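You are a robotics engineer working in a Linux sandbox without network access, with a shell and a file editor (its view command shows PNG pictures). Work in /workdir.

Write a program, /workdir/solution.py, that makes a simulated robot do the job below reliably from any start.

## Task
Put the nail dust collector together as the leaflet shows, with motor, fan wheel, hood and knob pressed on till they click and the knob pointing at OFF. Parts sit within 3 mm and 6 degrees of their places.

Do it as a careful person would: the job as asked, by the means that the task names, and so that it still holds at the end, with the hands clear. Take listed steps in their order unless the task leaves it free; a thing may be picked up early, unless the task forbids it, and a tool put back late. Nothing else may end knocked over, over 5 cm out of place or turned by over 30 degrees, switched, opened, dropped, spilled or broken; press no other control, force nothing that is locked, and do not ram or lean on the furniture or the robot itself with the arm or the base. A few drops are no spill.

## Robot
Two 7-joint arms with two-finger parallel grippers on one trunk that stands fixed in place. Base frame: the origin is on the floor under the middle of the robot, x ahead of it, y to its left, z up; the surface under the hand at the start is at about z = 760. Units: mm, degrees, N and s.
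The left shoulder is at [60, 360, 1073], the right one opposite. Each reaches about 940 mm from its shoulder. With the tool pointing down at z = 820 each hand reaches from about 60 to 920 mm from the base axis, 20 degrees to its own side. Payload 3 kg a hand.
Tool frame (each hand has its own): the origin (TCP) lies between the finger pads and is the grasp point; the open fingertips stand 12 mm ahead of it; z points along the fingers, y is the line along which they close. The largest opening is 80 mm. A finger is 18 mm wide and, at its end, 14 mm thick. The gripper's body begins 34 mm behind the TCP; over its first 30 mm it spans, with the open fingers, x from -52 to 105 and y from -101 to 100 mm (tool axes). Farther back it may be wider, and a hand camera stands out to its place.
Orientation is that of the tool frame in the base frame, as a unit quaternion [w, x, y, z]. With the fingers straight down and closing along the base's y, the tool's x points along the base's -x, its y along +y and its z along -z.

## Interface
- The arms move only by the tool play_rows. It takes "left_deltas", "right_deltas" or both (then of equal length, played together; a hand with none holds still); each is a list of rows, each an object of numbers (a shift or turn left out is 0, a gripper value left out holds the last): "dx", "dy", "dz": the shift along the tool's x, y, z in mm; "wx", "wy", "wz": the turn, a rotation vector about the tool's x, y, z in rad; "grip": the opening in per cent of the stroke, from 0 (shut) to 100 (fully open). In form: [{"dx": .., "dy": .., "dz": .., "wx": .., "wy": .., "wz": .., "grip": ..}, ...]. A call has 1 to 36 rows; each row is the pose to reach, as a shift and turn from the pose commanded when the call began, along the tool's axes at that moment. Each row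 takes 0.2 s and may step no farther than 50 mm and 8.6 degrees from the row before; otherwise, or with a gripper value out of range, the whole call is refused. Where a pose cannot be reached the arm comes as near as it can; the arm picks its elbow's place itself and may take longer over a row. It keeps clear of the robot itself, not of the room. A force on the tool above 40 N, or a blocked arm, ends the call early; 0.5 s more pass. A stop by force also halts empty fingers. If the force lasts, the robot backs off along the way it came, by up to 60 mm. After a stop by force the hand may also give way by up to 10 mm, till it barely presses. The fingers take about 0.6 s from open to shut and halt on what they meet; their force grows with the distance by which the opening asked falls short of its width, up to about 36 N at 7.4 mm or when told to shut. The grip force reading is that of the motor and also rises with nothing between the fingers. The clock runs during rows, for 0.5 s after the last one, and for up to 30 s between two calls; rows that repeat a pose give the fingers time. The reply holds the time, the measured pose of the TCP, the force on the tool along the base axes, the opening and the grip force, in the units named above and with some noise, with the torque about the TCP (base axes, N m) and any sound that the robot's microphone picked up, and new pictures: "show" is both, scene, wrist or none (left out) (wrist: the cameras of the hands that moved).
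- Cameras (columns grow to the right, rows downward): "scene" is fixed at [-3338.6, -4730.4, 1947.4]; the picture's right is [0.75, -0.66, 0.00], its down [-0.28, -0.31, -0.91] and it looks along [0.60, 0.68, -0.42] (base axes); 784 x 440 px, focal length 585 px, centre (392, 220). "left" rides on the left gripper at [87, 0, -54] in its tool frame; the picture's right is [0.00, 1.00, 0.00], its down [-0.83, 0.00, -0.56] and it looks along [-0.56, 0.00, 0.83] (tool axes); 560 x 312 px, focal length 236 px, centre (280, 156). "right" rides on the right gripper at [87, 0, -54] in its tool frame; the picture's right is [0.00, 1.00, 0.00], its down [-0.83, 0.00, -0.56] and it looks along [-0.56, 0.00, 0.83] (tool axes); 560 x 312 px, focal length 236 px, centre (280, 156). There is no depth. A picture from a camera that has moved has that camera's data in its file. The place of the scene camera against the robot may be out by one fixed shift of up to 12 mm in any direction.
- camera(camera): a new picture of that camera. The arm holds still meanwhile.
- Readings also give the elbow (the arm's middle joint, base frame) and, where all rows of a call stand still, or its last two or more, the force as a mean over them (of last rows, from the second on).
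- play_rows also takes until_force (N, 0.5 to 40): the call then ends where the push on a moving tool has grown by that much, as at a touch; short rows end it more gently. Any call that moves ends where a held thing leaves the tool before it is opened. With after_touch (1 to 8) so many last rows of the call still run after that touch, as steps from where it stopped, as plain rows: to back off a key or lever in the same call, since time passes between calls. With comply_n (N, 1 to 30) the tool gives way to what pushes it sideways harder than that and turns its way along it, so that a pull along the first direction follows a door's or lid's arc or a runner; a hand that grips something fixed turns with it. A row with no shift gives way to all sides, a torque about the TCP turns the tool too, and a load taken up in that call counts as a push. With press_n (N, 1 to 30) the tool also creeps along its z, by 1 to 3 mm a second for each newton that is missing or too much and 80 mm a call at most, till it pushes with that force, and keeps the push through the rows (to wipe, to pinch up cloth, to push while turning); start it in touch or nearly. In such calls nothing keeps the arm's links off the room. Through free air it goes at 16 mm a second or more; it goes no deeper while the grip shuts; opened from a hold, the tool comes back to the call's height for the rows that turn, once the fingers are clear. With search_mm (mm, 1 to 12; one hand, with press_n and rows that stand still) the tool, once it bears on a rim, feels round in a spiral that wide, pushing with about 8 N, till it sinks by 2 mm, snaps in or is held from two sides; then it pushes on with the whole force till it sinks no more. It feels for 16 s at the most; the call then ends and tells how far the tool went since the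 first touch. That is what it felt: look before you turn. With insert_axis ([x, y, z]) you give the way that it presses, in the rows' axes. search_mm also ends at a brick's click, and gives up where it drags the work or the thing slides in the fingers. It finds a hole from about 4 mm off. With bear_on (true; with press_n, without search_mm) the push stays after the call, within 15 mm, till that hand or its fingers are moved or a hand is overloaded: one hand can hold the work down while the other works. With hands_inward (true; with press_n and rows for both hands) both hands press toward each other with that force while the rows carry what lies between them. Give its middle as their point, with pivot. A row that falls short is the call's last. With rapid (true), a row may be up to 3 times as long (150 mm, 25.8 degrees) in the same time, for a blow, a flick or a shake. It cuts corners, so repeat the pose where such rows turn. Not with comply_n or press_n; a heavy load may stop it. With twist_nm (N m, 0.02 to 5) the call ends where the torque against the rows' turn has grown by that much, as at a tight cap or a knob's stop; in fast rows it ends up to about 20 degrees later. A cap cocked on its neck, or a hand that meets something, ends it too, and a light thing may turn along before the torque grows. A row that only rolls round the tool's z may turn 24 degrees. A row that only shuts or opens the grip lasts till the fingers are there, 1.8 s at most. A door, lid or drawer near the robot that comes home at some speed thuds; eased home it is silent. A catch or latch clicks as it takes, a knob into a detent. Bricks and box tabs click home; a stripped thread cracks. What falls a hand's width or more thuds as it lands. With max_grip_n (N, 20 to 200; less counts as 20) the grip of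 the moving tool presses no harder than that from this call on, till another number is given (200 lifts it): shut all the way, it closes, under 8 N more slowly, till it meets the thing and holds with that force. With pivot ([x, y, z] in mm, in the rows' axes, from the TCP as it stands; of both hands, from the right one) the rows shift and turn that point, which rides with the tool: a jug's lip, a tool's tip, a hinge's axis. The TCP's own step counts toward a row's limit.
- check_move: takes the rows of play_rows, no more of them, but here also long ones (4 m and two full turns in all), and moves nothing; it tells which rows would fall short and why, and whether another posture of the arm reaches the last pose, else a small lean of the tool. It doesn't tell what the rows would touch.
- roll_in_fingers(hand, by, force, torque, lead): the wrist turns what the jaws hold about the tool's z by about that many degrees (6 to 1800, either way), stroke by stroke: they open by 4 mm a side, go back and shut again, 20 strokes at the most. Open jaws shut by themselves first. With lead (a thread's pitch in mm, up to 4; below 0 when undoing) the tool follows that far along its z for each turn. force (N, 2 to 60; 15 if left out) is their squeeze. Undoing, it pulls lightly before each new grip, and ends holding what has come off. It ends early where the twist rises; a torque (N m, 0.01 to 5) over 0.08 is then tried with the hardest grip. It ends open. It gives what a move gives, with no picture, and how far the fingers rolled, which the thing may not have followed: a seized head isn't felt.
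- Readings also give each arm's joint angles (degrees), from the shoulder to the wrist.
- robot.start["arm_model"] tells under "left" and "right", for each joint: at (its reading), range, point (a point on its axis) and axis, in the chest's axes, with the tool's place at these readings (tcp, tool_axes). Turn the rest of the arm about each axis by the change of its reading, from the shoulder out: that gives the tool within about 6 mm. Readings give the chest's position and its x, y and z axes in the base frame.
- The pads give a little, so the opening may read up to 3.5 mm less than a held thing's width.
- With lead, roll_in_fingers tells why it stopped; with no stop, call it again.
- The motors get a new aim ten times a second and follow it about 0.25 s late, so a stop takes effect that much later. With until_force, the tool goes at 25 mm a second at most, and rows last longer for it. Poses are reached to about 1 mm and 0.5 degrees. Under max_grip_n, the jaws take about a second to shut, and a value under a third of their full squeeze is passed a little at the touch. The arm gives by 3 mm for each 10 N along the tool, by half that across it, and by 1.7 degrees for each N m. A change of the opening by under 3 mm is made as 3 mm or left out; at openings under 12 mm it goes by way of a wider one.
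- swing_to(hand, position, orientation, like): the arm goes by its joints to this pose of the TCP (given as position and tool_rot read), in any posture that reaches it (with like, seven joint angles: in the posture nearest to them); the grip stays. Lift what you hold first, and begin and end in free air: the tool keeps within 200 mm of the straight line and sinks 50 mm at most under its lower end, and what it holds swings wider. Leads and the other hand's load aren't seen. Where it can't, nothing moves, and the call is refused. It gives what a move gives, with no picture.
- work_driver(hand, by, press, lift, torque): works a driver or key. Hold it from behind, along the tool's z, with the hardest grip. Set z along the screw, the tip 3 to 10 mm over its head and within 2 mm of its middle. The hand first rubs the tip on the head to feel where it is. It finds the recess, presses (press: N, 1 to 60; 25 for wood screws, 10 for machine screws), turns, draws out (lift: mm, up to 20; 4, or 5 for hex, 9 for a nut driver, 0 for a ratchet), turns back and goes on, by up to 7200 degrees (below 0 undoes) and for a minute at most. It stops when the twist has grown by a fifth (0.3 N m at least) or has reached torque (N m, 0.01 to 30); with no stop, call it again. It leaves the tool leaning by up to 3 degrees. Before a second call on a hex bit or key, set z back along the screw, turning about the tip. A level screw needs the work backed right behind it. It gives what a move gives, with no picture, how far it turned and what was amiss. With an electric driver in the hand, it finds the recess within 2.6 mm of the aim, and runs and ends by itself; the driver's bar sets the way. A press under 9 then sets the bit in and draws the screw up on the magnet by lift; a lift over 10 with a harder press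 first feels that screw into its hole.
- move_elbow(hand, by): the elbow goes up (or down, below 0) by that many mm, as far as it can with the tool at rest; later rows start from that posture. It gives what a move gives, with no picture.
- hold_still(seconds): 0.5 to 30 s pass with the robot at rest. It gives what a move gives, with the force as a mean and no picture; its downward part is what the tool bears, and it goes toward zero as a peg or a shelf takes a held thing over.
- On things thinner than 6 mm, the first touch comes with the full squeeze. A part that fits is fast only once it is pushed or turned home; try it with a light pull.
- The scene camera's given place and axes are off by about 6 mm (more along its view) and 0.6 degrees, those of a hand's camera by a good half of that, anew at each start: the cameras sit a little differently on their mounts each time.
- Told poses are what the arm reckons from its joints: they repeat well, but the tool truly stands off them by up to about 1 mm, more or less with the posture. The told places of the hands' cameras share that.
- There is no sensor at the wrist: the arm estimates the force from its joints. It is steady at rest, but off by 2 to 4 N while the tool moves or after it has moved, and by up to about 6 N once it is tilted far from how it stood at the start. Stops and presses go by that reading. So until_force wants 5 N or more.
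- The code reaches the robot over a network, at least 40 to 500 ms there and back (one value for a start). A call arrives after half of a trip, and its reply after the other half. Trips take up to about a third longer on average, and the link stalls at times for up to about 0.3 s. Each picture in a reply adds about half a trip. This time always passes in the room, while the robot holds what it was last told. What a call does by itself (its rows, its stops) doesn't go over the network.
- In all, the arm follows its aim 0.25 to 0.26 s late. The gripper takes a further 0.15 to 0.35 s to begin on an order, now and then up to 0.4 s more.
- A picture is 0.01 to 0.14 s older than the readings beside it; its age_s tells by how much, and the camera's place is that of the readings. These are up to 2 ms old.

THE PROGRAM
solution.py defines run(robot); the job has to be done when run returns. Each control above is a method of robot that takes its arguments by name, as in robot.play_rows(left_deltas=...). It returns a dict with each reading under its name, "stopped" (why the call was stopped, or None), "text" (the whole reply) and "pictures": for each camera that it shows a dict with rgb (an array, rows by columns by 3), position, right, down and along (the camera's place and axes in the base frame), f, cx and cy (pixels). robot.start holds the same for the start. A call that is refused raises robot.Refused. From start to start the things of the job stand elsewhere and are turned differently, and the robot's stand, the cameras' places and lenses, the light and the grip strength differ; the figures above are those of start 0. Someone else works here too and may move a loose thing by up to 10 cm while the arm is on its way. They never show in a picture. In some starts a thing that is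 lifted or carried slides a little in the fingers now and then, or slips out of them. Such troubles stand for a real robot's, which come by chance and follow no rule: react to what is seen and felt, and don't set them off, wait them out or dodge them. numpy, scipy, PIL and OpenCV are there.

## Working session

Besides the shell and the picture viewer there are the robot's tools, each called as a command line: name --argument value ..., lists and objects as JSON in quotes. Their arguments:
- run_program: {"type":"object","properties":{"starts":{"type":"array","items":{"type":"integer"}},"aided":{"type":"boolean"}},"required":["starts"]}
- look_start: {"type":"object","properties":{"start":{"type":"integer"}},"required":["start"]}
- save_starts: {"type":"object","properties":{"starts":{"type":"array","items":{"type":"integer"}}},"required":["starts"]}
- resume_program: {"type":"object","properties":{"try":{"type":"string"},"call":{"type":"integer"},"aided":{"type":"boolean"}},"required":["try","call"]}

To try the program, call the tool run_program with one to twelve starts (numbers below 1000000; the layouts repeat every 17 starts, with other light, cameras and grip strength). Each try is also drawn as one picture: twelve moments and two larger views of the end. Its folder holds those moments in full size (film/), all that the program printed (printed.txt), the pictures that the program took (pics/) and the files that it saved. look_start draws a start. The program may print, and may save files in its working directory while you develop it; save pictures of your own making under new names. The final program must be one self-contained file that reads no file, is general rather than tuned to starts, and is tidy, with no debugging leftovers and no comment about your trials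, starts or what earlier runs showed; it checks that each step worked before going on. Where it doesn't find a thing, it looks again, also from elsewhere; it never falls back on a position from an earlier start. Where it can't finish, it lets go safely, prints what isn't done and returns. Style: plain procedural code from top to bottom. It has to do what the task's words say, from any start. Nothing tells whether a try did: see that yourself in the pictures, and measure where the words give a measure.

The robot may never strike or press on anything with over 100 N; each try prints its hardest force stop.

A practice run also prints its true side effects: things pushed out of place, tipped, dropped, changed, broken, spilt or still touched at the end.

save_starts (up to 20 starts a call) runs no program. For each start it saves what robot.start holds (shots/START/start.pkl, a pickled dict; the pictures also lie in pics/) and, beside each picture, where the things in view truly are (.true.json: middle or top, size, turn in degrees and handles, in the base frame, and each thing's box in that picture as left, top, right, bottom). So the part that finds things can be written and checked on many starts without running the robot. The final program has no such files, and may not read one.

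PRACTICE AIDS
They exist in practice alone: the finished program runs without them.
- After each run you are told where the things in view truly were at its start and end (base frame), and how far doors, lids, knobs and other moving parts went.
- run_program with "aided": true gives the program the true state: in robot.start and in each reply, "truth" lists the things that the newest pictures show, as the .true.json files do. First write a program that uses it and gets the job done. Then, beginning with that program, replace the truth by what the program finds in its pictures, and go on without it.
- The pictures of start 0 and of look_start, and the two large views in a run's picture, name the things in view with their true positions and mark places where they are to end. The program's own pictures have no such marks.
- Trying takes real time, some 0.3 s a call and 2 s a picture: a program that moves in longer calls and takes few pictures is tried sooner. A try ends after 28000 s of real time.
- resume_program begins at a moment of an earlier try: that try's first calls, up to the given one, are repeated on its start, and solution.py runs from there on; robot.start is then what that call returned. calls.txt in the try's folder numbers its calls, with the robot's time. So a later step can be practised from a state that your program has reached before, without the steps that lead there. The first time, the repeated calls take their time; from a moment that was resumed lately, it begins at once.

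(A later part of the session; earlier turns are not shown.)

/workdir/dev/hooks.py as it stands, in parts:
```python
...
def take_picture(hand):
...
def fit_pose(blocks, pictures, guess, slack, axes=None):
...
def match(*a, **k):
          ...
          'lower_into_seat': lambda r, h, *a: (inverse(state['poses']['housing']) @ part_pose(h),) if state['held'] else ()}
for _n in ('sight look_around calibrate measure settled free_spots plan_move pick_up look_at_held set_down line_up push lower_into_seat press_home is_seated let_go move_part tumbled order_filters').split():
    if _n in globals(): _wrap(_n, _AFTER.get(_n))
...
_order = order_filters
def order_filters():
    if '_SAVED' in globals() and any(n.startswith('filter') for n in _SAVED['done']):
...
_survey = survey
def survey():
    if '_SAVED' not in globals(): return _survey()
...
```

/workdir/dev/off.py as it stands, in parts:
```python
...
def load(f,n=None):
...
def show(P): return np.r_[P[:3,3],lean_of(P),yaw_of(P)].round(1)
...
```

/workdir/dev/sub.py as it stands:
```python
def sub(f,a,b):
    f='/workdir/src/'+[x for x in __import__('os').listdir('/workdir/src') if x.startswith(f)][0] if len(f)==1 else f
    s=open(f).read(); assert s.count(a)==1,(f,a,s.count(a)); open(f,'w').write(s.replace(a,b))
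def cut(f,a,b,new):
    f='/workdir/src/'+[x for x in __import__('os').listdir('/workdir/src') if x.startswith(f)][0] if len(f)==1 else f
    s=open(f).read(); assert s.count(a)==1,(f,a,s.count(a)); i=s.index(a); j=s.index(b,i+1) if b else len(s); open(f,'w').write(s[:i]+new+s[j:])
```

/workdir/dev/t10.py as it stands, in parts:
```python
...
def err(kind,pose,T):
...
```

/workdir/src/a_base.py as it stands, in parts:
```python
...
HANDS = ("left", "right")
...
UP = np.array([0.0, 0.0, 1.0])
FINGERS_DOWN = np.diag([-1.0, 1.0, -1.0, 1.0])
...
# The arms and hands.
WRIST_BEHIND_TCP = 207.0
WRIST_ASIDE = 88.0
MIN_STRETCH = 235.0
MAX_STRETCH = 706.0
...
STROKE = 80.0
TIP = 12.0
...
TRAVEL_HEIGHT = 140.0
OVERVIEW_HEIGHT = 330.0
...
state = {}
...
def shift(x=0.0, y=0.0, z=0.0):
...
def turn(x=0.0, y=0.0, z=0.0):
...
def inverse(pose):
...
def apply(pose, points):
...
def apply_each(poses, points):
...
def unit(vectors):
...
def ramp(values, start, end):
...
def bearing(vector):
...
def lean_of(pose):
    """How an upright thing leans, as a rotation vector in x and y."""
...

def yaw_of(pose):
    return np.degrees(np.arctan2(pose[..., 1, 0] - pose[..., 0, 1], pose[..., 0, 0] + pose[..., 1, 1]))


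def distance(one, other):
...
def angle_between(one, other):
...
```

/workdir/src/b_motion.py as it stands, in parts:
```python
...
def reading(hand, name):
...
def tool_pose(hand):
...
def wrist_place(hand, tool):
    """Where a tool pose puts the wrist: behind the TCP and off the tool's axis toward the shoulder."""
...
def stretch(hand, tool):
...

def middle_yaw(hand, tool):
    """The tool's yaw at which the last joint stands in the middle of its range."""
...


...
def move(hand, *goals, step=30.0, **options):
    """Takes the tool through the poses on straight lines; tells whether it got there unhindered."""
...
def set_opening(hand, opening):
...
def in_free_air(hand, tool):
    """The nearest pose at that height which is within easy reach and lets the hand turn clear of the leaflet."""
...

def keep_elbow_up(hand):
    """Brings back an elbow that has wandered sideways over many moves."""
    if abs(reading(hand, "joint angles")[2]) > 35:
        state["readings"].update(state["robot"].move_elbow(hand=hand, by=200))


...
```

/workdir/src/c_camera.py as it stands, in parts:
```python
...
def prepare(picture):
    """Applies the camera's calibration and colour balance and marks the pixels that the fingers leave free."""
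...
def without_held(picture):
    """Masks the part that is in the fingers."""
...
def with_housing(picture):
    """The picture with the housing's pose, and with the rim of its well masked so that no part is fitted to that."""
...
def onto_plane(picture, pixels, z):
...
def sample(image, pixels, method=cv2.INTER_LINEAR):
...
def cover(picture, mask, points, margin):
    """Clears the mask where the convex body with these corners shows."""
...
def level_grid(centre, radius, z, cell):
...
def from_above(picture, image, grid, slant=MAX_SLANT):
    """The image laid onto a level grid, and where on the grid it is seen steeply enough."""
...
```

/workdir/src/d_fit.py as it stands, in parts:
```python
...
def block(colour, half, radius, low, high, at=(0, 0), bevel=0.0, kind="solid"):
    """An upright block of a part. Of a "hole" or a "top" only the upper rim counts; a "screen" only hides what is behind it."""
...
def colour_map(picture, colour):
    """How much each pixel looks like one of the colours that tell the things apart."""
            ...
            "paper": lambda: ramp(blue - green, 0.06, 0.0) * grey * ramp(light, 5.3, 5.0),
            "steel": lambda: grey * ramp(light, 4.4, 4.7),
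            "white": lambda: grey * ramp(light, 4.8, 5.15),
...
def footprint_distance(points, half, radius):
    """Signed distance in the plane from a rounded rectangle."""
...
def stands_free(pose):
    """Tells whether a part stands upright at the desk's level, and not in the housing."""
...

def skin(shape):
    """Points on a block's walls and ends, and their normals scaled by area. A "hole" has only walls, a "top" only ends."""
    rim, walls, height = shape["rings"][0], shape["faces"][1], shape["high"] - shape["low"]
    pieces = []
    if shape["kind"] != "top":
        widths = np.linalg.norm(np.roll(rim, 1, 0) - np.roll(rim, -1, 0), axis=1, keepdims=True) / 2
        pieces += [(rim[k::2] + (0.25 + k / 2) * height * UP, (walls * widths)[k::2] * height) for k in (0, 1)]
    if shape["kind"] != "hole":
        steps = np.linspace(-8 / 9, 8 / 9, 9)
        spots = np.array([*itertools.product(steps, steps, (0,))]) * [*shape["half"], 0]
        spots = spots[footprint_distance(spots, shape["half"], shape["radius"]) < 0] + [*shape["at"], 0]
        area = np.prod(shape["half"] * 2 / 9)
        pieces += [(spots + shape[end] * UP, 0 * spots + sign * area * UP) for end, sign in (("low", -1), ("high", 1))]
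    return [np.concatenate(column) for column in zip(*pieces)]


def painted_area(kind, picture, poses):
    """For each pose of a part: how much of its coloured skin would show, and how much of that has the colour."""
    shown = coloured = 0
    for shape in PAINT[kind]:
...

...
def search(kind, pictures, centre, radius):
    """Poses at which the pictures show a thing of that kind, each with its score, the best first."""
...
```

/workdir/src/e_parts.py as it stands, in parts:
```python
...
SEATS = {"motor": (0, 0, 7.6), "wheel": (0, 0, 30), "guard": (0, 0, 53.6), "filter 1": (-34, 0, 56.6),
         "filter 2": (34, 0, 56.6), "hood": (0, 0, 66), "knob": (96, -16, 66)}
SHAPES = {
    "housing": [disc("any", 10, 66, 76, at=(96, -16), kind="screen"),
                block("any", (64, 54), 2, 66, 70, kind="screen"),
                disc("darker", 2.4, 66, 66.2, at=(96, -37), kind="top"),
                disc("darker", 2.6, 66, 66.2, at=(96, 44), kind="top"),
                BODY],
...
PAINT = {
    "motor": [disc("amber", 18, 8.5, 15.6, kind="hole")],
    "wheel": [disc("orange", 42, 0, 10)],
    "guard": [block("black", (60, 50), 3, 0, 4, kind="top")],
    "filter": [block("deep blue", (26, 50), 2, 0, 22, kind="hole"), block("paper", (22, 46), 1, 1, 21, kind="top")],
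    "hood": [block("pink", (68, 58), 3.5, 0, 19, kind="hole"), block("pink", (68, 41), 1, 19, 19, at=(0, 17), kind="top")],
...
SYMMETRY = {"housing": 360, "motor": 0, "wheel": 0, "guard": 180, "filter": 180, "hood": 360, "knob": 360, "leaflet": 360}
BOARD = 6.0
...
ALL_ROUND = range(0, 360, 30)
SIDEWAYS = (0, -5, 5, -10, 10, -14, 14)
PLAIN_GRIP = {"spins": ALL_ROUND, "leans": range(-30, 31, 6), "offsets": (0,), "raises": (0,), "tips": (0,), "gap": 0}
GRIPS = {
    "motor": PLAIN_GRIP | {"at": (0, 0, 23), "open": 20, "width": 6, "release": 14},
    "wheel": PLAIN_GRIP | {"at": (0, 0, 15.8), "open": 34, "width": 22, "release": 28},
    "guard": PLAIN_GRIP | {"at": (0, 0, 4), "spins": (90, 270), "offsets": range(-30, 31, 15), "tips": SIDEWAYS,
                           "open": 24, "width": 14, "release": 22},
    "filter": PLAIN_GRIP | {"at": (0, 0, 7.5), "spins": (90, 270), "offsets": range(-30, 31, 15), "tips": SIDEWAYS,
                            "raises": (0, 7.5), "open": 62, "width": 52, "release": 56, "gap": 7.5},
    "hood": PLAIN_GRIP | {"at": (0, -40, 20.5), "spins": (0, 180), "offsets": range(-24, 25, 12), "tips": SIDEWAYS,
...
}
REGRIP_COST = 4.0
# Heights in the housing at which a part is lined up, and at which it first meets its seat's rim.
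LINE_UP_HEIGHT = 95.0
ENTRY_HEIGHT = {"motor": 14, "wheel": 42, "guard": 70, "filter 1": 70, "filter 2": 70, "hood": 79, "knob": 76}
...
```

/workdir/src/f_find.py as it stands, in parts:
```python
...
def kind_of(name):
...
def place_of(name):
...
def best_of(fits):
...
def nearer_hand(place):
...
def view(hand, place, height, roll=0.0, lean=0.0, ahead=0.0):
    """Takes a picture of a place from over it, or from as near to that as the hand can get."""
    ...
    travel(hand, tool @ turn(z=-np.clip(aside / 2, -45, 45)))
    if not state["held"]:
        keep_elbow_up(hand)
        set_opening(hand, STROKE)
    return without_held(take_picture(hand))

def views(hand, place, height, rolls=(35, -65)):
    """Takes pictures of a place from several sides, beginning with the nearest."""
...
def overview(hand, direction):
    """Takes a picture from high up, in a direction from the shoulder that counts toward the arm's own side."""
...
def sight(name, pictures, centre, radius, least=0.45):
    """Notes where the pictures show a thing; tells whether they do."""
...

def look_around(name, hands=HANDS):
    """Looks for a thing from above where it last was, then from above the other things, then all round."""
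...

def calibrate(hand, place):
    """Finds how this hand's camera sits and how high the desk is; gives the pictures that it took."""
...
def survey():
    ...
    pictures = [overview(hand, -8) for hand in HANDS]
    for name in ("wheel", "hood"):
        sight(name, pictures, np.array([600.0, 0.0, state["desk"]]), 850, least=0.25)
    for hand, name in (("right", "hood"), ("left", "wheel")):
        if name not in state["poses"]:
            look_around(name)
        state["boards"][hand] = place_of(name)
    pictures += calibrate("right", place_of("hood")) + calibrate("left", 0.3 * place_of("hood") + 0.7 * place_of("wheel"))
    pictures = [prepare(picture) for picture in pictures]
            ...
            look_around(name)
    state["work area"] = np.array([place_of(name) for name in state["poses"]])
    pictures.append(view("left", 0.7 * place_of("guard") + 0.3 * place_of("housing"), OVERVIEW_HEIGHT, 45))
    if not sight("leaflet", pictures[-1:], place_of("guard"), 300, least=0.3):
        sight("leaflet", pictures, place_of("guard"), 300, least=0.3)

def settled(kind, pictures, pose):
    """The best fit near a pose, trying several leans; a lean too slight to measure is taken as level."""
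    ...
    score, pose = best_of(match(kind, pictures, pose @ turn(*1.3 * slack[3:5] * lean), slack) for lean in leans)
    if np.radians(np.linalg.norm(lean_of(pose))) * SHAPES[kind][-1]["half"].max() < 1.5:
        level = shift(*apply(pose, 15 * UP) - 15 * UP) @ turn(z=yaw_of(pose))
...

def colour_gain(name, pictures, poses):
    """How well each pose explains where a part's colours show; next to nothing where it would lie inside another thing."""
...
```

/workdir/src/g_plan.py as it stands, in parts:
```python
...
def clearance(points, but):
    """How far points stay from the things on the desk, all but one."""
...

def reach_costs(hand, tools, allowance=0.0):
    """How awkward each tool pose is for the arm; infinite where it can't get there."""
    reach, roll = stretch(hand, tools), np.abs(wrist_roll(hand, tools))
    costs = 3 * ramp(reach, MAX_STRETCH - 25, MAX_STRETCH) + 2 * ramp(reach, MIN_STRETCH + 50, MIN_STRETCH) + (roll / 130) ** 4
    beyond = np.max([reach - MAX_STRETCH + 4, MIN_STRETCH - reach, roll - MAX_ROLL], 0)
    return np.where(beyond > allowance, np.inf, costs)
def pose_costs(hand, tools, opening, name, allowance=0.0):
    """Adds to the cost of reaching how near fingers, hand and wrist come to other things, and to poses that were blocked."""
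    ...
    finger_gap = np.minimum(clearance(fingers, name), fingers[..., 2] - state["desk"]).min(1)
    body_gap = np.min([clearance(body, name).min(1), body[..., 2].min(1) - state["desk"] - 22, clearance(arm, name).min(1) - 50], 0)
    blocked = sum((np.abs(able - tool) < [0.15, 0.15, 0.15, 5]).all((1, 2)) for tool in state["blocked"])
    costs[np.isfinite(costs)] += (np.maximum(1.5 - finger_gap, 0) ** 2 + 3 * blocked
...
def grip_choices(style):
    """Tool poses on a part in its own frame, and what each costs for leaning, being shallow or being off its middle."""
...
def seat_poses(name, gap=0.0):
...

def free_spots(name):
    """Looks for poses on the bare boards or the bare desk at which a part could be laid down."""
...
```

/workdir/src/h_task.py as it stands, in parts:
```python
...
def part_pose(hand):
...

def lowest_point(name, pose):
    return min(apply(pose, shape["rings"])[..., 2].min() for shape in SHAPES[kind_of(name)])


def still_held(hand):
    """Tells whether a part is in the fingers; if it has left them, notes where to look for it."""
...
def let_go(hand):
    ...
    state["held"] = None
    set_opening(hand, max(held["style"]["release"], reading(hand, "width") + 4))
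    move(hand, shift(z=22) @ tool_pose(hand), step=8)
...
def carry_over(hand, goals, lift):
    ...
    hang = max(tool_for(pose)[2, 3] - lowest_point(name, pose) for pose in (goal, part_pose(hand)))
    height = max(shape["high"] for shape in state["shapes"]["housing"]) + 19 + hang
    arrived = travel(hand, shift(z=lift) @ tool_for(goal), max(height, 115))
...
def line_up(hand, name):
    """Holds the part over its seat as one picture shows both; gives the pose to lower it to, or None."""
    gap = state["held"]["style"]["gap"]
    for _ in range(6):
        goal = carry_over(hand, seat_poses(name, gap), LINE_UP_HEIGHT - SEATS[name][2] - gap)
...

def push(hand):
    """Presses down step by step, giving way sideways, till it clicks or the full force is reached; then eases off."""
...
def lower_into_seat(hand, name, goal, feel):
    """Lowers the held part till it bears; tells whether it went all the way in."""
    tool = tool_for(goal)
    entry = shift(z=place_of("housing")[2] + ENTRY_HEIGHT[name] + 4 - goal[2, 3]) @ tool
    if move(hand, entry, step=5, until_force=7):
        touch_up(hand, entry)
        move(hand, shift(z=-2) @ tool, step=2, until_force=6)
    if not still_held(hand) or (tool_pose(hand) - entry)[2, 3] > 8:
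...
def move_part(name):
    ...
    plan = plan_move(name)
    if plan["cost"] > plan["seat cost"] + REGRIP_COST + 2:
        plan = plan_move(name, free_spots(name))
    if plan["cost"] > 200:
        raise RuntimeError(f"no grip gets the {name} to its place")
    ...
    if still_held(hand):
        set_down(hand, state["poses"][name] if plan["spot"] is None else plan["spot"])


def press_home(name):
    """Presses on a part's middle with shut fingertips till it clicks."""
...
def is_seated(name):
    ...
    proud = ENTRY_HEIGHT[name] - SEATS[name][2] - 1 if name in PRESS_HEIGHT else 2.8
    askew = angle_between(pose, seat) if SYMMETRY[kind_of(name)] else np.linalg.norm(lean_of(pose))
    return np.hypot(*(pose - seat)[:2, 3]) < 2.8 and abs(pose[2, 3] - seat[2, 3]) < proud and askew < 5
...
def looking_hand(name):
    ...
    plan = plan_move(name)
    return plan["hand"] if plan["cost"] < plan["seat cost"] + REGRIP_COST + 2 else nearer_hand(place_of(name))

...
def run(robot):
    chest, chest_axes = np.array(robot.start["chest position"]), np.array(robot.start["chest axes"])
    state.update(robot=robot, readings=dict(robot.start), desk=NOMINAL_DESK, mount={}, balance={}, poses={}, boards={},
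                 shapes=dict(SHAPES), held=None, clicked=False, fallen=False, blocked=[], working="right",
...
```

View /workdir/out/a.png

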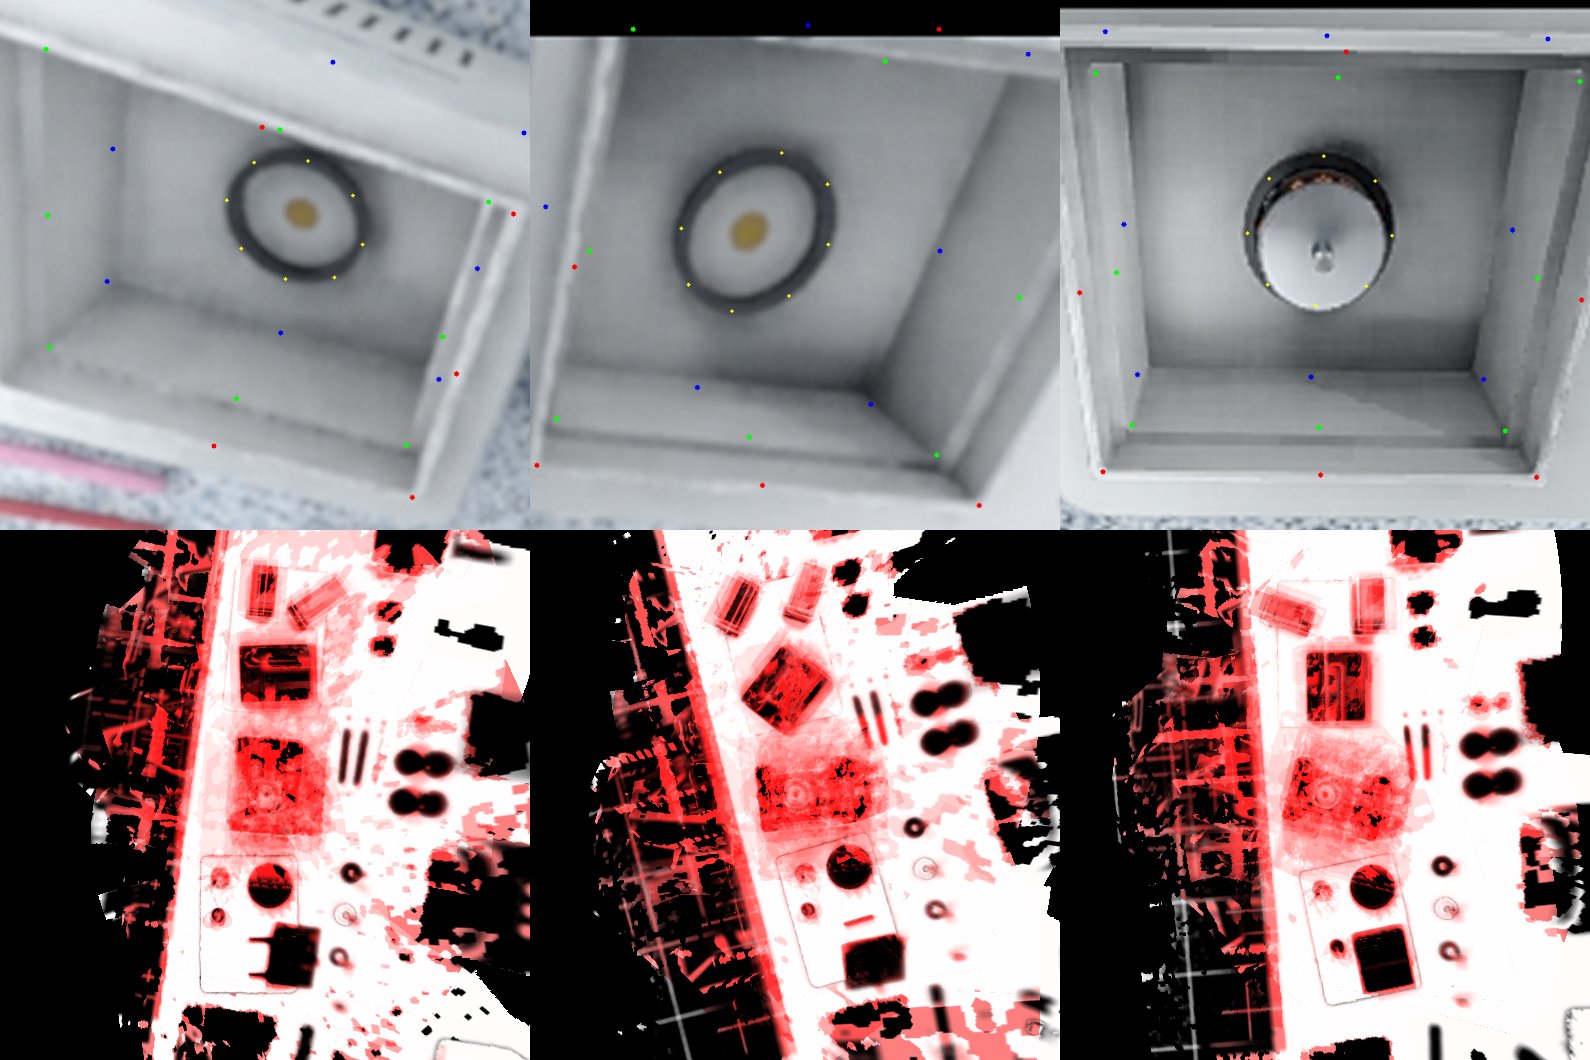

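```bash
cd /workdir; cp -r src src_v2; python3 - <<'E'
exec(open('dev/sub.py').read())
# --- arm
sub('a','''WRIST_BEHIND_TCP = 207.0
''','''UPPER_ARM = 327.0
FOREARM = 393.0
WRIST_BEHIND_TCP = 207.0
''')
sub('b','''def middle_yaw(hand, tool):''','''def wrist_bend(hand, tool):
    """The angle between the tool and the forearm, with the elbow up."""
    line, reach = unit(wrist_place(hand, tool) - state["shoulder"][hand]), stretch(hand, tool)[..., None]
    fold = np.arccos(np.clip((FOREARM ** 2 + reach ** 2 - UPPER_ARM ** 2) / (2 * FOREARM * reach), -1, 1))
    forearm = line * np.cos(fold) + unit(np.cross(line, np.cross(line, UP))) * np.sin(fold)
    return np.degrees(np.arccos(np.clip((forearm * tool[..., :3, 2]).sum(-1), -1, 1)))


def middle_yaw(hand, tool):''')
sub('a','''def yaw_of(pose):''','''def tilt_of(pose):
    return np.degrees(np.arccos(np.clip(pose[..., 2, 2], -1, 1)))


def yaw_of(pose):''')
# --- paint
cut('d','def skin(shape):','def painted_area','''def skin(shape):
    """Points on a block and their normals, scaled by area. A "hole" has only walls, a "top" only ends, a "frame" open ends."""
    rim, walls, height = shape["rings"][0], shape["faces"][1], shape["high"] - shape["low"]
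    widths = np.linalg.norm(np.roll(rim, 1, 0) - np.roll(rim, -1, 0), axis=1, keepdims=True) / 2
    pieces = []
    if shape["kind"] != "top":
        pieces += [(rim[k::2] + (0.25 + k / 2) * height * UP, (walls * widths)[k::2] * height) for k in (0, 1)]
    if shape["kind"] == "frame":
        pieces += [((rim - 1.5 * walls)[::2] + height * UP, 12 * widths[::2] * UP)]
    elif shape["kind"] != "hole":
        steps = np.linspace(-8 / 9, 8 / 9, 9)
        spots = np.array([*itertools.product(steps, steps, (0,))]) * [*shape["half"], 0]
        spots = spots[footprint_distance(spots, shape["half"], shape["radius"]) < 0] + [*shape["at"], 0]
        area = np.prod(shape["half"] * 2 / 9)
        pieces += [(spots + shape[end] * UP, 0 * spots + sign * area * UP) for end, sign in (("low", -1), ("high", 1))]
    return [np.concatenate(column) for column in zip(*pieces)]


''')
sub('d','''            "steel": lambda''','''            "shaded paper": lambda: 0.6 * np.maximum(colour_map(picture, "paper"), colour_map(picture, "black")),
            "steel": lambda''')
sub('e','''[block("deep blue", (26, 50), 2, 0, 22, kind="hole"), block("paper", (22, 46)''','''[block("deep blue", (26, 50), 2, 0, 22, kind="frame"), block("shaded paper", (22, 46)''')
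sub('e','SIDEWAYS = (0, -5, 5, -10, 10, -14, 14)','SIDEWAYS = range(-25, 26, 5)')
sub('e','"release": 56,','"release": 54.6,')
sub('e','''REGRIP_COST = 4.0
''','''REGRIP_COST = 10.0
# The diameter and thickness of the parts that can topple and roll.
ROLLERS = {"motor": (36, 22.2), "knob": (28, 16)}
''')
# --- finding
sub('f','''    if not state["held"]:
        keep_elbow_up(hand)
        set_opening(hand, STROKE)
    return without_held(take_picture(hand))''','''    keep_elbow_up(hand)
    set_opening(hand, STROKE)
    return take_picture(hand)''')
cut('f','def look_around(','def calibrate','''def wider_views(name):
    """Yields pictures and their place: from above where a thing last was, from above the other things, then all round."""
    places = [pose[:3, 3] for other, pose in state["poses"].items() if other != "leaflet"]
    if name in state["poses"]:
        places.sort(key=lambda place: np.linalg.norm(place - place_of(name)))
    for index, place in enumerate(places):
        if all(np.hypot(*(place - other)[:2]) > 120 for other in places[:index]):
            yield views(nearer_hand(place), place, OVERVIEW_HEIGHT, (-150, -60, 35, 110)), place
    for hand in HANDS:
        pictures = [overview(hand, direction) for direction in (-35, 5, 45)]
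        yield pictures, pictures[1]["tool"][:3, 3]


def look_around(name):
    if not any(sight(name, pictures, place, 500) for pictures, place in wider_views(name)):
        raise RuntimeError(f"the {name} is nowhere to be seen")


''')
sub('f','''    for name in ("wheel", "hood"):
        sight(name, pictures, np.array([600.0, 0.0, state["desk"]]), 850, least=0.25)
    for hand, name in (("right", "hood"), ("left", "wheel")):
        if name not in state["poses"]:
            look_around(name)
        state["boards"][hand] = place_of(name)
''','''    for name in ("wheel", "hood"):
        if not sight(name, pictures, np.array([600.0, 0.0, state["desk"]]), 850, least=0.25):
            look_around(name)
''')
sub('f','''    state["work area"] = np.array([place_of(name) for name in state["poses"]])
    pictures.append(view("left", 0.7 * place_of("guard") + 0.3 * place_of("housing"), OVERVIEW_HEIGHT, 45))
''','''    pictures.append(view("left", 0.7 * place_of("guard") + 0.3 * place_of("housing"), OVERVIEW_HEIGHT, 45))
    map_desk(pictures)
''')
sub('f','''def survey():''','''def map_desk(pictures):
    """Notes where the desk and its boards are free of everything but the parts."""
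    grid = level_grid(place_of("housing"), 600, state["desk"] + BOARD, 2.0)
    gaps = clearance(grid + 4 * UP, None)
    state["map"] = {"grid": grid, "near": gaps < 70}
    for colour, under in (("ground", gaps < 10), ("bare board", clearance(grid + UP, "guard") < 10)):
        member, seen = zip(*(from_above(picture, colour_map(picture, colour), grid) for picture in pictures))
        state["map"][colour] = under | (sum(map(np.multiply, member, seen)) > 0.5 * sum(seen))


def survey():''')
sub('f','np.radians(np.linalg.norm(lean_of(pose)))','np.radians(tilt_of(pose))')
cut('f','def colour_gain(',None,'''def plausible(name, poses):
    """From 0 to 1, how well a thing could lie at each pose: neither inside another one nor where something else stands."""
    base, grid = SHAPES[kind_of(name)][-1], state["map"]["grid"]
    core = apply_each(poses, np.array([*itertools.product((-0.5, 0, 0.5), (-0.5, 0, 0.5), (0.7,))]) * [*base["half"], base["high"]])
    gaps = np.minimum(clearance(core, name), core[..., 2] - state["desk"])
    ground = sample(state["map"]["ground"].astype(np.float32), (core - grid[0, 0])[..., :2] / 2.0)
    return ramp(gaps.min(1), -5, -1) * ramp(ground.mean(1), 0.05, 0.3)


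def tumbled(name, pictures, centre):
    """Scored poses of a part that may lie anyhow: random poses, set where its colour shows, climb toward a full match."""
    kind, chance = kind_of(name), np.random.default_rng(0)
    main = PAINT[kind][0]
    middle = shift(z=(main["low"] + main["high"]) / 2)
    masked, places = [dict(picture, free=picture["free"].copy()) for picture in pictures], [centre[None]]
    for picture in masked:
        for other in state["poses"].keys() & SEATS.keys() - {name}:
            for shape in SHAPES[kind_of(other)]:
                cover(picture, picture["free"], apply(state["poses"][other], shape["rings"].reshape(-1, 3)), 4)
        pixels = np.argwhere(colour_map(picture, main["colour"]) * picture["free"] > 0.6)[:, ::-1]
        if len(pixels):
            places.append(onto_plane(picture, chance.choice(pixels, 9000), state["desk"] + chance.uniform(10, 100, (9000, 1))))
    places = np.concatenate(places)
    places = chance.choice(places[np.hypot(*(places - centre).T[:2]) < 300], 1500)

    def varied(poses, spread, swing):
        steps = np.tile(np.eye(4), (10 * len(poses), 1, 1))
        steps[:, :3, :3] = Rotation.from_rotvec(chance.normal(0, swing, (len(steps), 3)), degrees=True).as_matrix()
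        steps[:, :3, 3] = chance.normal(0, spread, (len(steps), 3))
        steps[::10] = np.eye(4)
        return np.repeat(poses @ middle, 10, 0) @ steps @ inverse(middle)

    def gains(poses, strictness):
        shown, coloured = np.sum([painted_area(kind, picture, poses) for picture in masked], 0)
        return (coloured - strictness * shown) * plausible(name, poses)

    poses = np.array([shift(*place) @ inverse(middle) for place in places])
    poses = varied(poses, np.r_[main["half"], 15] / 2, 120 if kind in ROLLERS else (25, 25, 120))
    scores = np.concatenate([gains(batch, 0.1) for batch in np.split(poses, 15)])
    for spread, count in zip(np.geomspace(8, 0.7, 30), np.geomspace(150, 12, 30).astype(int)):
        options = varied(poses[spread_out(poses @ middle, scores, count)], spread, 2 * spread)
        scores = gains(options, 0.35).reshape(-1, 10)
        poses, scores = options[10 * np.arange(len(scores)) + scores.argmax(1)], scores.max(1)
    flips = [turn(), turn(x=180)] if kind in ROLLERS else [turn()]
    return [match(kind, pictures, pose @ middle @ flip @ inverse(middle), (6, 6, 6, 8, 8, 8)) for pose in poses for flip in flips]


def spread_out(poses, scores, count):
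    """The indices of the best poses, with no more than half of them at one place."""
    best = np.argsort(-scores)[:1000]
    crowd = np.tril(np.linalg.norm(poses[best, None, :3, 3] - poses[best, :3, 3], axis=-1) < 30).sum(1)
    return best[crowd <= count / 2][:count]


def track_housing(pictures):
    """Notes the housing's pose, where it was or elsewhere; tells whether the pictures show it."""
    before = state["poses"]["housing"]
    pose, edges = fit_pose(state["shapes"]["housing"], pictures, before, (5, 5, 0.3, 0.001, 0.001, 3))
    if edges.max() < (0.35 if distance(pose, before) < 1.5 else 0.5):
        return sight("housing", pictures, before[:3, 3], 260)
    state["poses"]["housing"] = pose
    return True


def measure_housing(hand):
    for _ in range(3):
        before = place_of("housing")
        if not track_housing(views(hand, before, 230)):
            look_around("housing")
        elif np.linalg.norm(place_of("housing") - before) < 45:
            return


def ranked(name, fits):
    return sorted(((score * plausible(name, pose[None])[0], pose) for score, pose in fits), key=lambda each: -each[0])


def look_closely(hand, name, guess, anyhow):
    """Scored poses at which close views of a place show a part, the best first."""
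    kind, place = kind_of(name), guess[:3, 3]
    pictures = views(hand, place, TRAVEL_HEIGHT if stands_free(guess) else 190)
    if not stands_free(guess) and distance(guess, state["poses"]["housing"]) < 150 and not track_housing(pictures):
        measure_housing(hand)
    pictures = [with_housing(picture) for picture in pictures]
    upright = ranked(name, search(kind, pictures, place, 240))
    fits = ranked(name, [settled(kind, pictures, pose) for _, pose in [(0, guess), *upright[:1]]])
    if anyhow or fits[0][0] < 0.5:
        pictures += [with_housing(picture) for picture in views(hand, place, 190, (110, -160))]
        fits += ranked(name, tumbled(name, pictures, place))[:3]
        fits = ranked(name, [settled(kind, pictures, pose) for _, pose in fits])
    return fits


def measure(hand, name):
    """Measures a part's pose from close by; where it is gone, follows the leads in ever wider views."""
    leads, tried, wider = [(1.0, state["poses"][name])], [], wider_views(name)
    while len(tried) < 10:
        leads = [(score, pose) for score, pose in leads
                 if score > 0.2 and all(np.hypot(*(pose - other)[:2, 3]) > 30 for other in tried)]
        if not leads:
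            pictures, place = next(wider, (None, None))
            if not pictures:
                break
            pictures = [with_housing(picture) for picture in pictures]
            leads = ranked(name, search(kind_of(name), pictures, place, 400) + tumbled(name, pictures, place))
            continue
        guess = best_of(leads)[1]
        fits = look_closely(nearer_hand(guess[:3, 3]) if tried else hand, name, guess, state["fallen"])
        score, pose = fits[0]
        if score > 0.4 and np.hypot(*(pose - guess)[:2, 3]) < 45:
            state["poses"][name], state["fallen"] = pose, False
            return
        leads += fits
        tried.append(guess)
    raise RuntimeError(f"the {name} is nowhere to be seen")


''')
# --- planning
sub('g','''    costs = 3 * ramp(reach, MAX_STRETCH - 25, MAX_STRETCH) + 2 * ramp(reach, MIN_STRETCH + 50, MIN_STRETCH) + (roll / 130) ** 4
''','''    costs = (3 * ramp(reach, MAX_STRETCH - 25, MAX_STRETCH) + 2 * ramp(reach, MIN_STRETCH + 50, MIN_STRETCH)
             + 4 * ramp(wrist_bend(hand, tools), 22, 8) + (roll / 130) ** 4)
''')
sub('g','''    body_gap = np.min([clearance(body, name).min(1), body[..., 2].min(1) - state["desk"] - 22, clearance(arm, name).min(1) - 50], 0)
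''','''    desk_gap = (np.minimum(body[..., 2].min(1), arm[..., 2].min(1) - 70) - state["desk"] - BOARD) / 2.5
    body_gap = np.min([clearance(body, name).min(1), clearance(arm, name).min(1) - 50, desk_gap], 0)
''')
cut('g','def free_spots(name):','def order_filters','''def free_spots(name, margin):
    """Poses at which a part could be laid down with room around it; one that can roll stays on a board."""
    kind, base, known = kind_of(name), SHAPES[kind_of(name)][-1], state["map"]
    free = known["bare board" if kind in ROLLERS else "ground"] & known["near"] & (clearance(known["grid"] + 4 * UP, name) > 2)
    spots = []
    for yaw in range(0, SYMMETRY[kind] or 360, 15):
        footprint = footprint_distance(apply(turn(z=-yaw), level_grid((0, 0), 100, 0.0, 2.0)), base["half"], base["radius"]) < margin
        share = cv2.filter2D(free.astype(np.float32), -1, footprint / footprint.sum())
        spots += [shift(*place) @ turn(z=yaw) for place in known["grid"][::7, ::7][share[::7, ::7] > 0.99]]
    return np.reshape(spots, (-1, 4, 4))


def plan_move(name):
    """The cheapest way to get a part to its seat, straight or by way of a free spot for a new grip.

    Gives its cost and the first move: hand, grip, the grip's style, and the spot or None.
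    """
    style = GRIPS[kind_of(name)]
    grips, grip_costs = grip_choices(style)
    taking = {hand: pose_costs(hand, state["poses"][name] @ grips, style["open"], name) + grip_costs
              + 0.5 * (hand != state["working"]) for hand in HANDS}
    seating = {hand: pose_costs(hand, seat_poses(name, style["gap"])[:, None] @ grips, style["release"], name).min(0)
               + grip_costs / 2 for hand in HANDS}
    onward = {hand: seating[hand] + grip_costs + REGRIP_COST for hand in HANDS}
    endings = [(hand, None, seating[hand]) for hand in HANDS]
    if min((taking[hand] + seating[hand]).min() for hand in HANDS) > np.min([*taking.values()]) + np.min([*onward.values()]):
        def cheapest_at_spots(costs):
            few = {hand: np.argsort(costs[hand])[:60] for hand in HANDS}
            return np.min([reach_costs(hand, spots[:, None] @ grips[few[hand]]) + costs[hand][few[hand]] for hand in HANDS], (0, 2))

        spots = free_spots(name, 8)
        crowding = 2 * ramp(clearance(spots[:, :3, 3] + 50 * UP, name), 70, 20)
        for spot in spots[np.argsort(cheapest_at_spots(taking) + cheapest_at_spots(onward) + crowding)[:200:4]]:
            there = {hand: pose_costs(hand, spot @ grips, style["open"], name) for hand in HANDS}
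            rest = np.min([there[hand] + onward[hand] for hand in HANDS])
            endings += [(hand, spot, there[hand] + rest) for hand in HANDS]
    hand, spot, ending = min(endings, key=lambda each: (taking[each[0]] + each[2]).min())
    costs = taking[hand] + ending
    return {"cost": costs.min(), "hand": hand, "grip": grips[costs.argmin()], "style": style, "spot": spot}


def righting_plans(name):
    """Ways to take a toppled round part by its sides or its ends and to lay it down as nearly upright as the hand allows."""
    diameter, thickness = ROLLERS[name]
    middle, spots = shift(z=thickness / 2), free_spots(name, 16)
    spots = spots[np.argsort(-clearance(spots[:, :3, 3] + 15 * UP, name), kind="stable")[:240:7]]
    ends = [spot @ turn(y=tilt) @ inverse(middle) for spot, tilt in itertools.product(spots, (0, 15, 30, 42, 90, 105, 130))]
    ends = np.array([shift(z=state["desk"] + BOARD - lowest_point(name, end)) @ end for end in ends])
    end_costs = np.interp(tilt_of(ends), (0, 30, 42, 90, 130), (1, 1.3, 1.8, 3.5, 5)) * REGRIP_COST
    pose = state["poses"][name]
    pose = state["poses"][name] = shift(*pose[:3, 3]) @ turn(z=bearing(pose[:3, 2])) @ turn(y=tilt_of(pose))
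    holds = [(diameter, [turn(z=spin) for spin in range(0, 360, 15)], -6.5), (thickness, [turn(x=90), turn(x=-90)], 4.5)]
    for (width, frames, tips), hand in itertools.product(holds, HANDS):
        style = {"open": width + 9, "width": width, "release": width + 9}
        grips = np.array([middle @ frame @ turn(y=lean) @ shift(z=tips + TIP) @ FINGERS_DOWN
                          for frame, lean in itertools.product(frames, range(0, 360, 6))])
        tools = pose @ grips
        taking = pose_costs(hand, tools, style["open"], name) + (tilt_of(tools @ FINGERS_DOWN) / 28) ** 3 + 20 * tools[:, 2, 1] ** 2
        for index in np.argsort(taking)[:40]:
            tools = ends @ grips[index]
            costs = taking[index] + pose_costs(hand, tools, style["open"], name) + (tilt_of(tools @ FINGERS_DOWN) / 28) ** 3 + end_costs
            yield {"cost": costs.min(), "hand": hand, "grip": grips[index], "style": style, "spot": ends[costs.argmin()]}


''')
sub('h','''def lowest_point(name, pose):
    return min(apply(pose, shape["rings"])[..., 2].min() for shape in SHAPES[kind_of(name)])


''','')
sub('g','''def reach_costs(''','''def lowest_point(name, pose):
    return min(apply(pose, shape["rings"])[..., 2].min() for shape in SHAPES[kind_of(name)])


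def reach_costs(''')
sub('g','''    pose = state["poses"][name] = shift(*pose[:3, 3]) @ turn(z=bearing(pose[:3, 2])) @ turn(y=tilt_of(pose))
''','''    rolled = inverse(pose) @ shift(*pose[:3, 3]) @ turn(z=bearing(pose[:3, 2])) @ turn(y=tilt_of(pose))
    ends = ends @ inverse(rolled)
''')
sub('g','grips = np.array([middle @ frame','grips = np.array([rolled @ middle @ frame')
# --- task
sub('h','reading(hand, "width") + 4)','reading(hand, "width") + 3.2)')
sub('h','+ 19 + hang','+ 14 + hang')
cut('h','''    gap = state["held"]["style"]["gap"]
''','def push','''    gap, looked_past = state["held"]["style"]["gap"], False
    for _ in range(6):
        goal = carry_over(hand, seat_poses(name, gap), LINE_UP_HEIGHT - SEATS[name][2] - gap)
        if goal is None:
            return None
        before = state["poses"]["housing"]
        if track_housing([look_at_held(hand)]) or looked_past:
            goal = state["poses"]["housing"] @ inverse(before) @ goal
            if np.hypot(*(goal - part_pose(hand))[:2, 3]) < 1.5 and angle_between(goal, part_pose(hand)) < 2:
                return goal
        else:
            move(hand, in_free_air(hand, shift(*before[:3, :3] @ [0, 70, 20]) @ tool_pose(hand)))
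            looked_past = still_held(hand) and track_housing([without_held(take_picture(hand))])
            if not looked_past:
                return None
    return None


''')
sub('h','move(hand, shift(z=-2) @ tool, step=2, until_force=6)','move(hand, shift(z=0 if gap else -2) @ tool, step=2, until_force=6)')
sub('h','''    tool = tool_for(goal)
    entry''','''    tool, gap = tool_for(goal), state["held"]["style"]["gap"]
    entry''')
sub('h','''    if plan["cost"] > plan["seat cost"] + REGRIP_COST + 2:
        plan = plan_move(name, free_spots(name))
''','''    if name in ROLLERS and plan["cost"] > REGRIP_COST:
        plan = min([plan, *righting_plans(name)], key=lambda each: each["cost"])
''')
sub('h','''        set_down(hand, state["poses"][name] if plan["spot"] is None else plan["spot"])
''','''        set_down(hand, state["poses"][name] if plan["spot"] is None else plan["spot"])
        if plan["spot"] is None:
            measure_housing(hand)
''')
sub('h','else np.linalg.norm(lean_of(pose))','else tilt_of(pose)')
sub('h','''    return plan["hand"] if plan["cost"] < plan["seat cost"] + REGRIP_COST + 2 else nearer_hand(place_of(name))''','''    return plan["hand"] if np.isfinite(plan["cost"]) else nearer_hand(place_of(name))''')
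sub('h',' poses={}, boards={},',' poses={},')
sub('e','LINE_UP_HEIGHT = 95.0','LINE_UP_HEIGHT = 92.0')
sub('/workdir/dev/hooks.py','move_part tumbled order_filters','move_part look_closely track_housing measure_housing order_filters')
E
cat > dev/t25.py <<'E'
exec(open('/workdir/dev/t10.py').read().split("if __name")[0])
import re
def make_map(run):
    S=pickle.load(open(f'runs/{run}/p016.pkl','rb'))['state']; P=[load(run,n) for n in range(1,16)]; state.update(S); state['poses'].pop('leaflet',0); map_desk([prepare(p) for p in P])
def tell(p): return 'cost %.1f %s grip %s spot %s'%(p['cost'],p['hand'],show(p['grip']@FINGERS_DOWN),p['spot'] is not None and show(p['spot']))
if __name__=='__main__':
  for m in re.findall(r'pic(\d+) (\w+) .* q \[(.*)\]',open('runs/019_start13/log.txt').read())[14:44:3]:
    p=load('019_start13',int(m[0])); print(round(float(wrist_bend(m[1],p['tool']))),m[2].split(',')[5],end=' | ')
  make_map('019_start12'); load('019_start12',30); t=time.time(); print('\n',tell(plan_move('guard')),time.time()-t)
  for run,name,ns in (('019_start8','motor',(24,25,26,27)),('019_start8','motor',(28,29)),('017_start7','motor',(19,20)),('017_start7','motor',(19,20,21,22)),('019_start16','filter 2',(39,40))):
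    make_map(run); P=[load(run,n) for n in ns]; state['held']=None; track_housing(P); P=[with_housing(p) for p in P]; t=time.time()
    F=ranked(name,tumbled(name,P,P[0]['tool'][:3,3]))[:3]; F=ranked(name,[settled(kind_of(name),P,f[1]) for f in F])
    print(run,'%.1fs'%(time.time()-t),*['\n   %.2f %s %s'%(s,show(q),err(kind_of(name),q,P[0]['truth'])) for s,q in F])
    if name=='motor':
        state['poses'][name]=F[0][1]; t=time.time(); p=min(righting_plans(name),key=lambda e:e['cost']); print('  ',tell(p),p['style'],show(F[0][1]@p['grip']@FINGERS_DOWN),show(p['spot']@p['grip']@FINGERS_DOWN),'%.1fs'%(time.time()-t)); print('  ',tell(plan_move(name)))
E
python3 dev/t25.py
```

```text
96  84.0 | 52  40.0 | 81  69.0 | 81  69.0 | 76  65.0 | 68  56.0 | 85  74.0 | 53  41.0 | 66  55.0 | 55  44.0 | 
 cost 26.1 left grip [ -3.1  -1.2  22.7   5.9 -15.  -90.8] spot False 0.24960803985595703
019_start8 4.3s 
   0.53 [ 522.   251.2  764.4   58.7   54.  -112.3] [ 1.34 -2.11 -0.57 -0.  ] 
   0.53 [522.5 251.9 766.1  61.7  54.6  80.8] [ 1.67 -1.68  0.38  0.  ] 
   0.52 [522.2 251.5 764.7  59.4  54.1  80.1] [ 1.44 -1.9  -0.45 -0.  ]
   cost 23.4 left grip [ -2.2  -4.7  12.8  65.2 -30.5  64.9] spot [ 564.9  343.4  767.7   29.7   29.7 -109.9] {'open': 45, 'width': 36, 'release': 45} [529.9 242.6 771.8   5.7   5.2 -47.4] [568.2 340.1 780.7 -21.2 -21.2 -45. ] 2.0s
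   cost 141.6 left grip [-0.  -6.  37.9 30.  -0.  90. ] spot [ 598.1  352.1  755.7   -0.     0.  -135. ]
019_start8 2.2s 
   0.61 [537.1 235.8 766.4 -69.5 -71.   18. ] [-6.84  6.5  -4.38 -0.  ] 
   0.60 [537.3 235.8 766.6 -68.3 -70.8 113.7] [-6.81  6.5  -3.87  0.  ] 
   0.59 [537.3 235.9 766.  -68.3 -72.   50.9] [-6.91  6.43 -4.77 -0.  ]
   cost 21.0 left grip [  2.4  -4.6  12.8  63.8  33.4 -62.4] spot [588.1 362.2 764.6 -21.2 -21.2  17.4] {'open': 45, 'width': 36, 'release': 45} [527.5 245.2 769.5 -19.1 -19.5 -44.4] [586.7 363.5 778.3  29.7  29.7 -45. ] 2.0s
   cost 193.2 left grip [  3.   -5.2  37.9  26.   15.  120. ] spot [ 584.1  366.1  755.7   -0.     0.  -165. ]
017_start7 2.4s 
   0.36 [ 691.3   85.9  776.4   10.2   54.9 -100.7] [ 4.13 -6.67 -1.02 -0.  ] 
   0.35 [691.   86.4 777.   10.7  54.7 -14.1] [ 3.83 -6.34 -0.4   0.  ] 
   0.35 [691.7  83.6 775.8   5.5  55.  175.7] [ 4.6  -7.8  -1.49  0.  ]
   cost 188.6 right grip [  0.   -5.   13.3  66.    0.2 -89.8] spot [ 649.1 -181.3  778.8   21.2  -21.2  134.8] {'open': 45, 'width': 36, 'release': 45} [699.4  84.4 788.1  -1.9 -10.  169.5] [ 647.4 -182.9  792.9  -25.5   25.5   45. ] 1.9s
   cost inf left grip [ -6.    0.   37.9  -0.  -30.    0. ] spot False
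017_start7 4.5s 
   0.14 [682.1 130.  788.   66.2  37.2  25.4] [-10.78  25.58   5.14  -0.  ] 
   0.11 [ 730.5   89.3  769.9  154.4    3.1 -177.3] [ 29.6   -8.08 -32.47  -0.  ] 
   0.00 [697.9  90.6 781.7   3.8  34.6 178.4] [ 6.57 -0.48  8.62  0.  ]
   cost 55.3 left grip [ -0.4   5.2  12.8 -71.8  -4.9 -86.1] spot [639.9 324.  781.9  29.7  29.7  41.1] {'open': 45, 'width': 36, 'release': 45} [687.6 120.2 796.2   3.4   1.9 -60.7] [643.2 320.7 794.9 -21.2 -21.2 -45. ] 1.9s
   cost 312.3 right grip [ -3.    5.2  37.9 -26.  -15.  120. ] spot [ 631.1 -171.2  769.9   -0.     0.   -45. ]
019_start16 6.4s 
   0.44 [782.8  71.8 786.1   3.8  25.1  18.6] [  4.51  16.11 -34.95   4.64] 
   0.28 [795.4  72.6 770.5   7.5 -24.5  14.3] [  7.84  16.18 -50.54   0.32] 
   0.26 [ 791.2   86.4  771.9   42.4  -13.3 -166.5] [  5.89  24.07 -51.22  -0.48]
```

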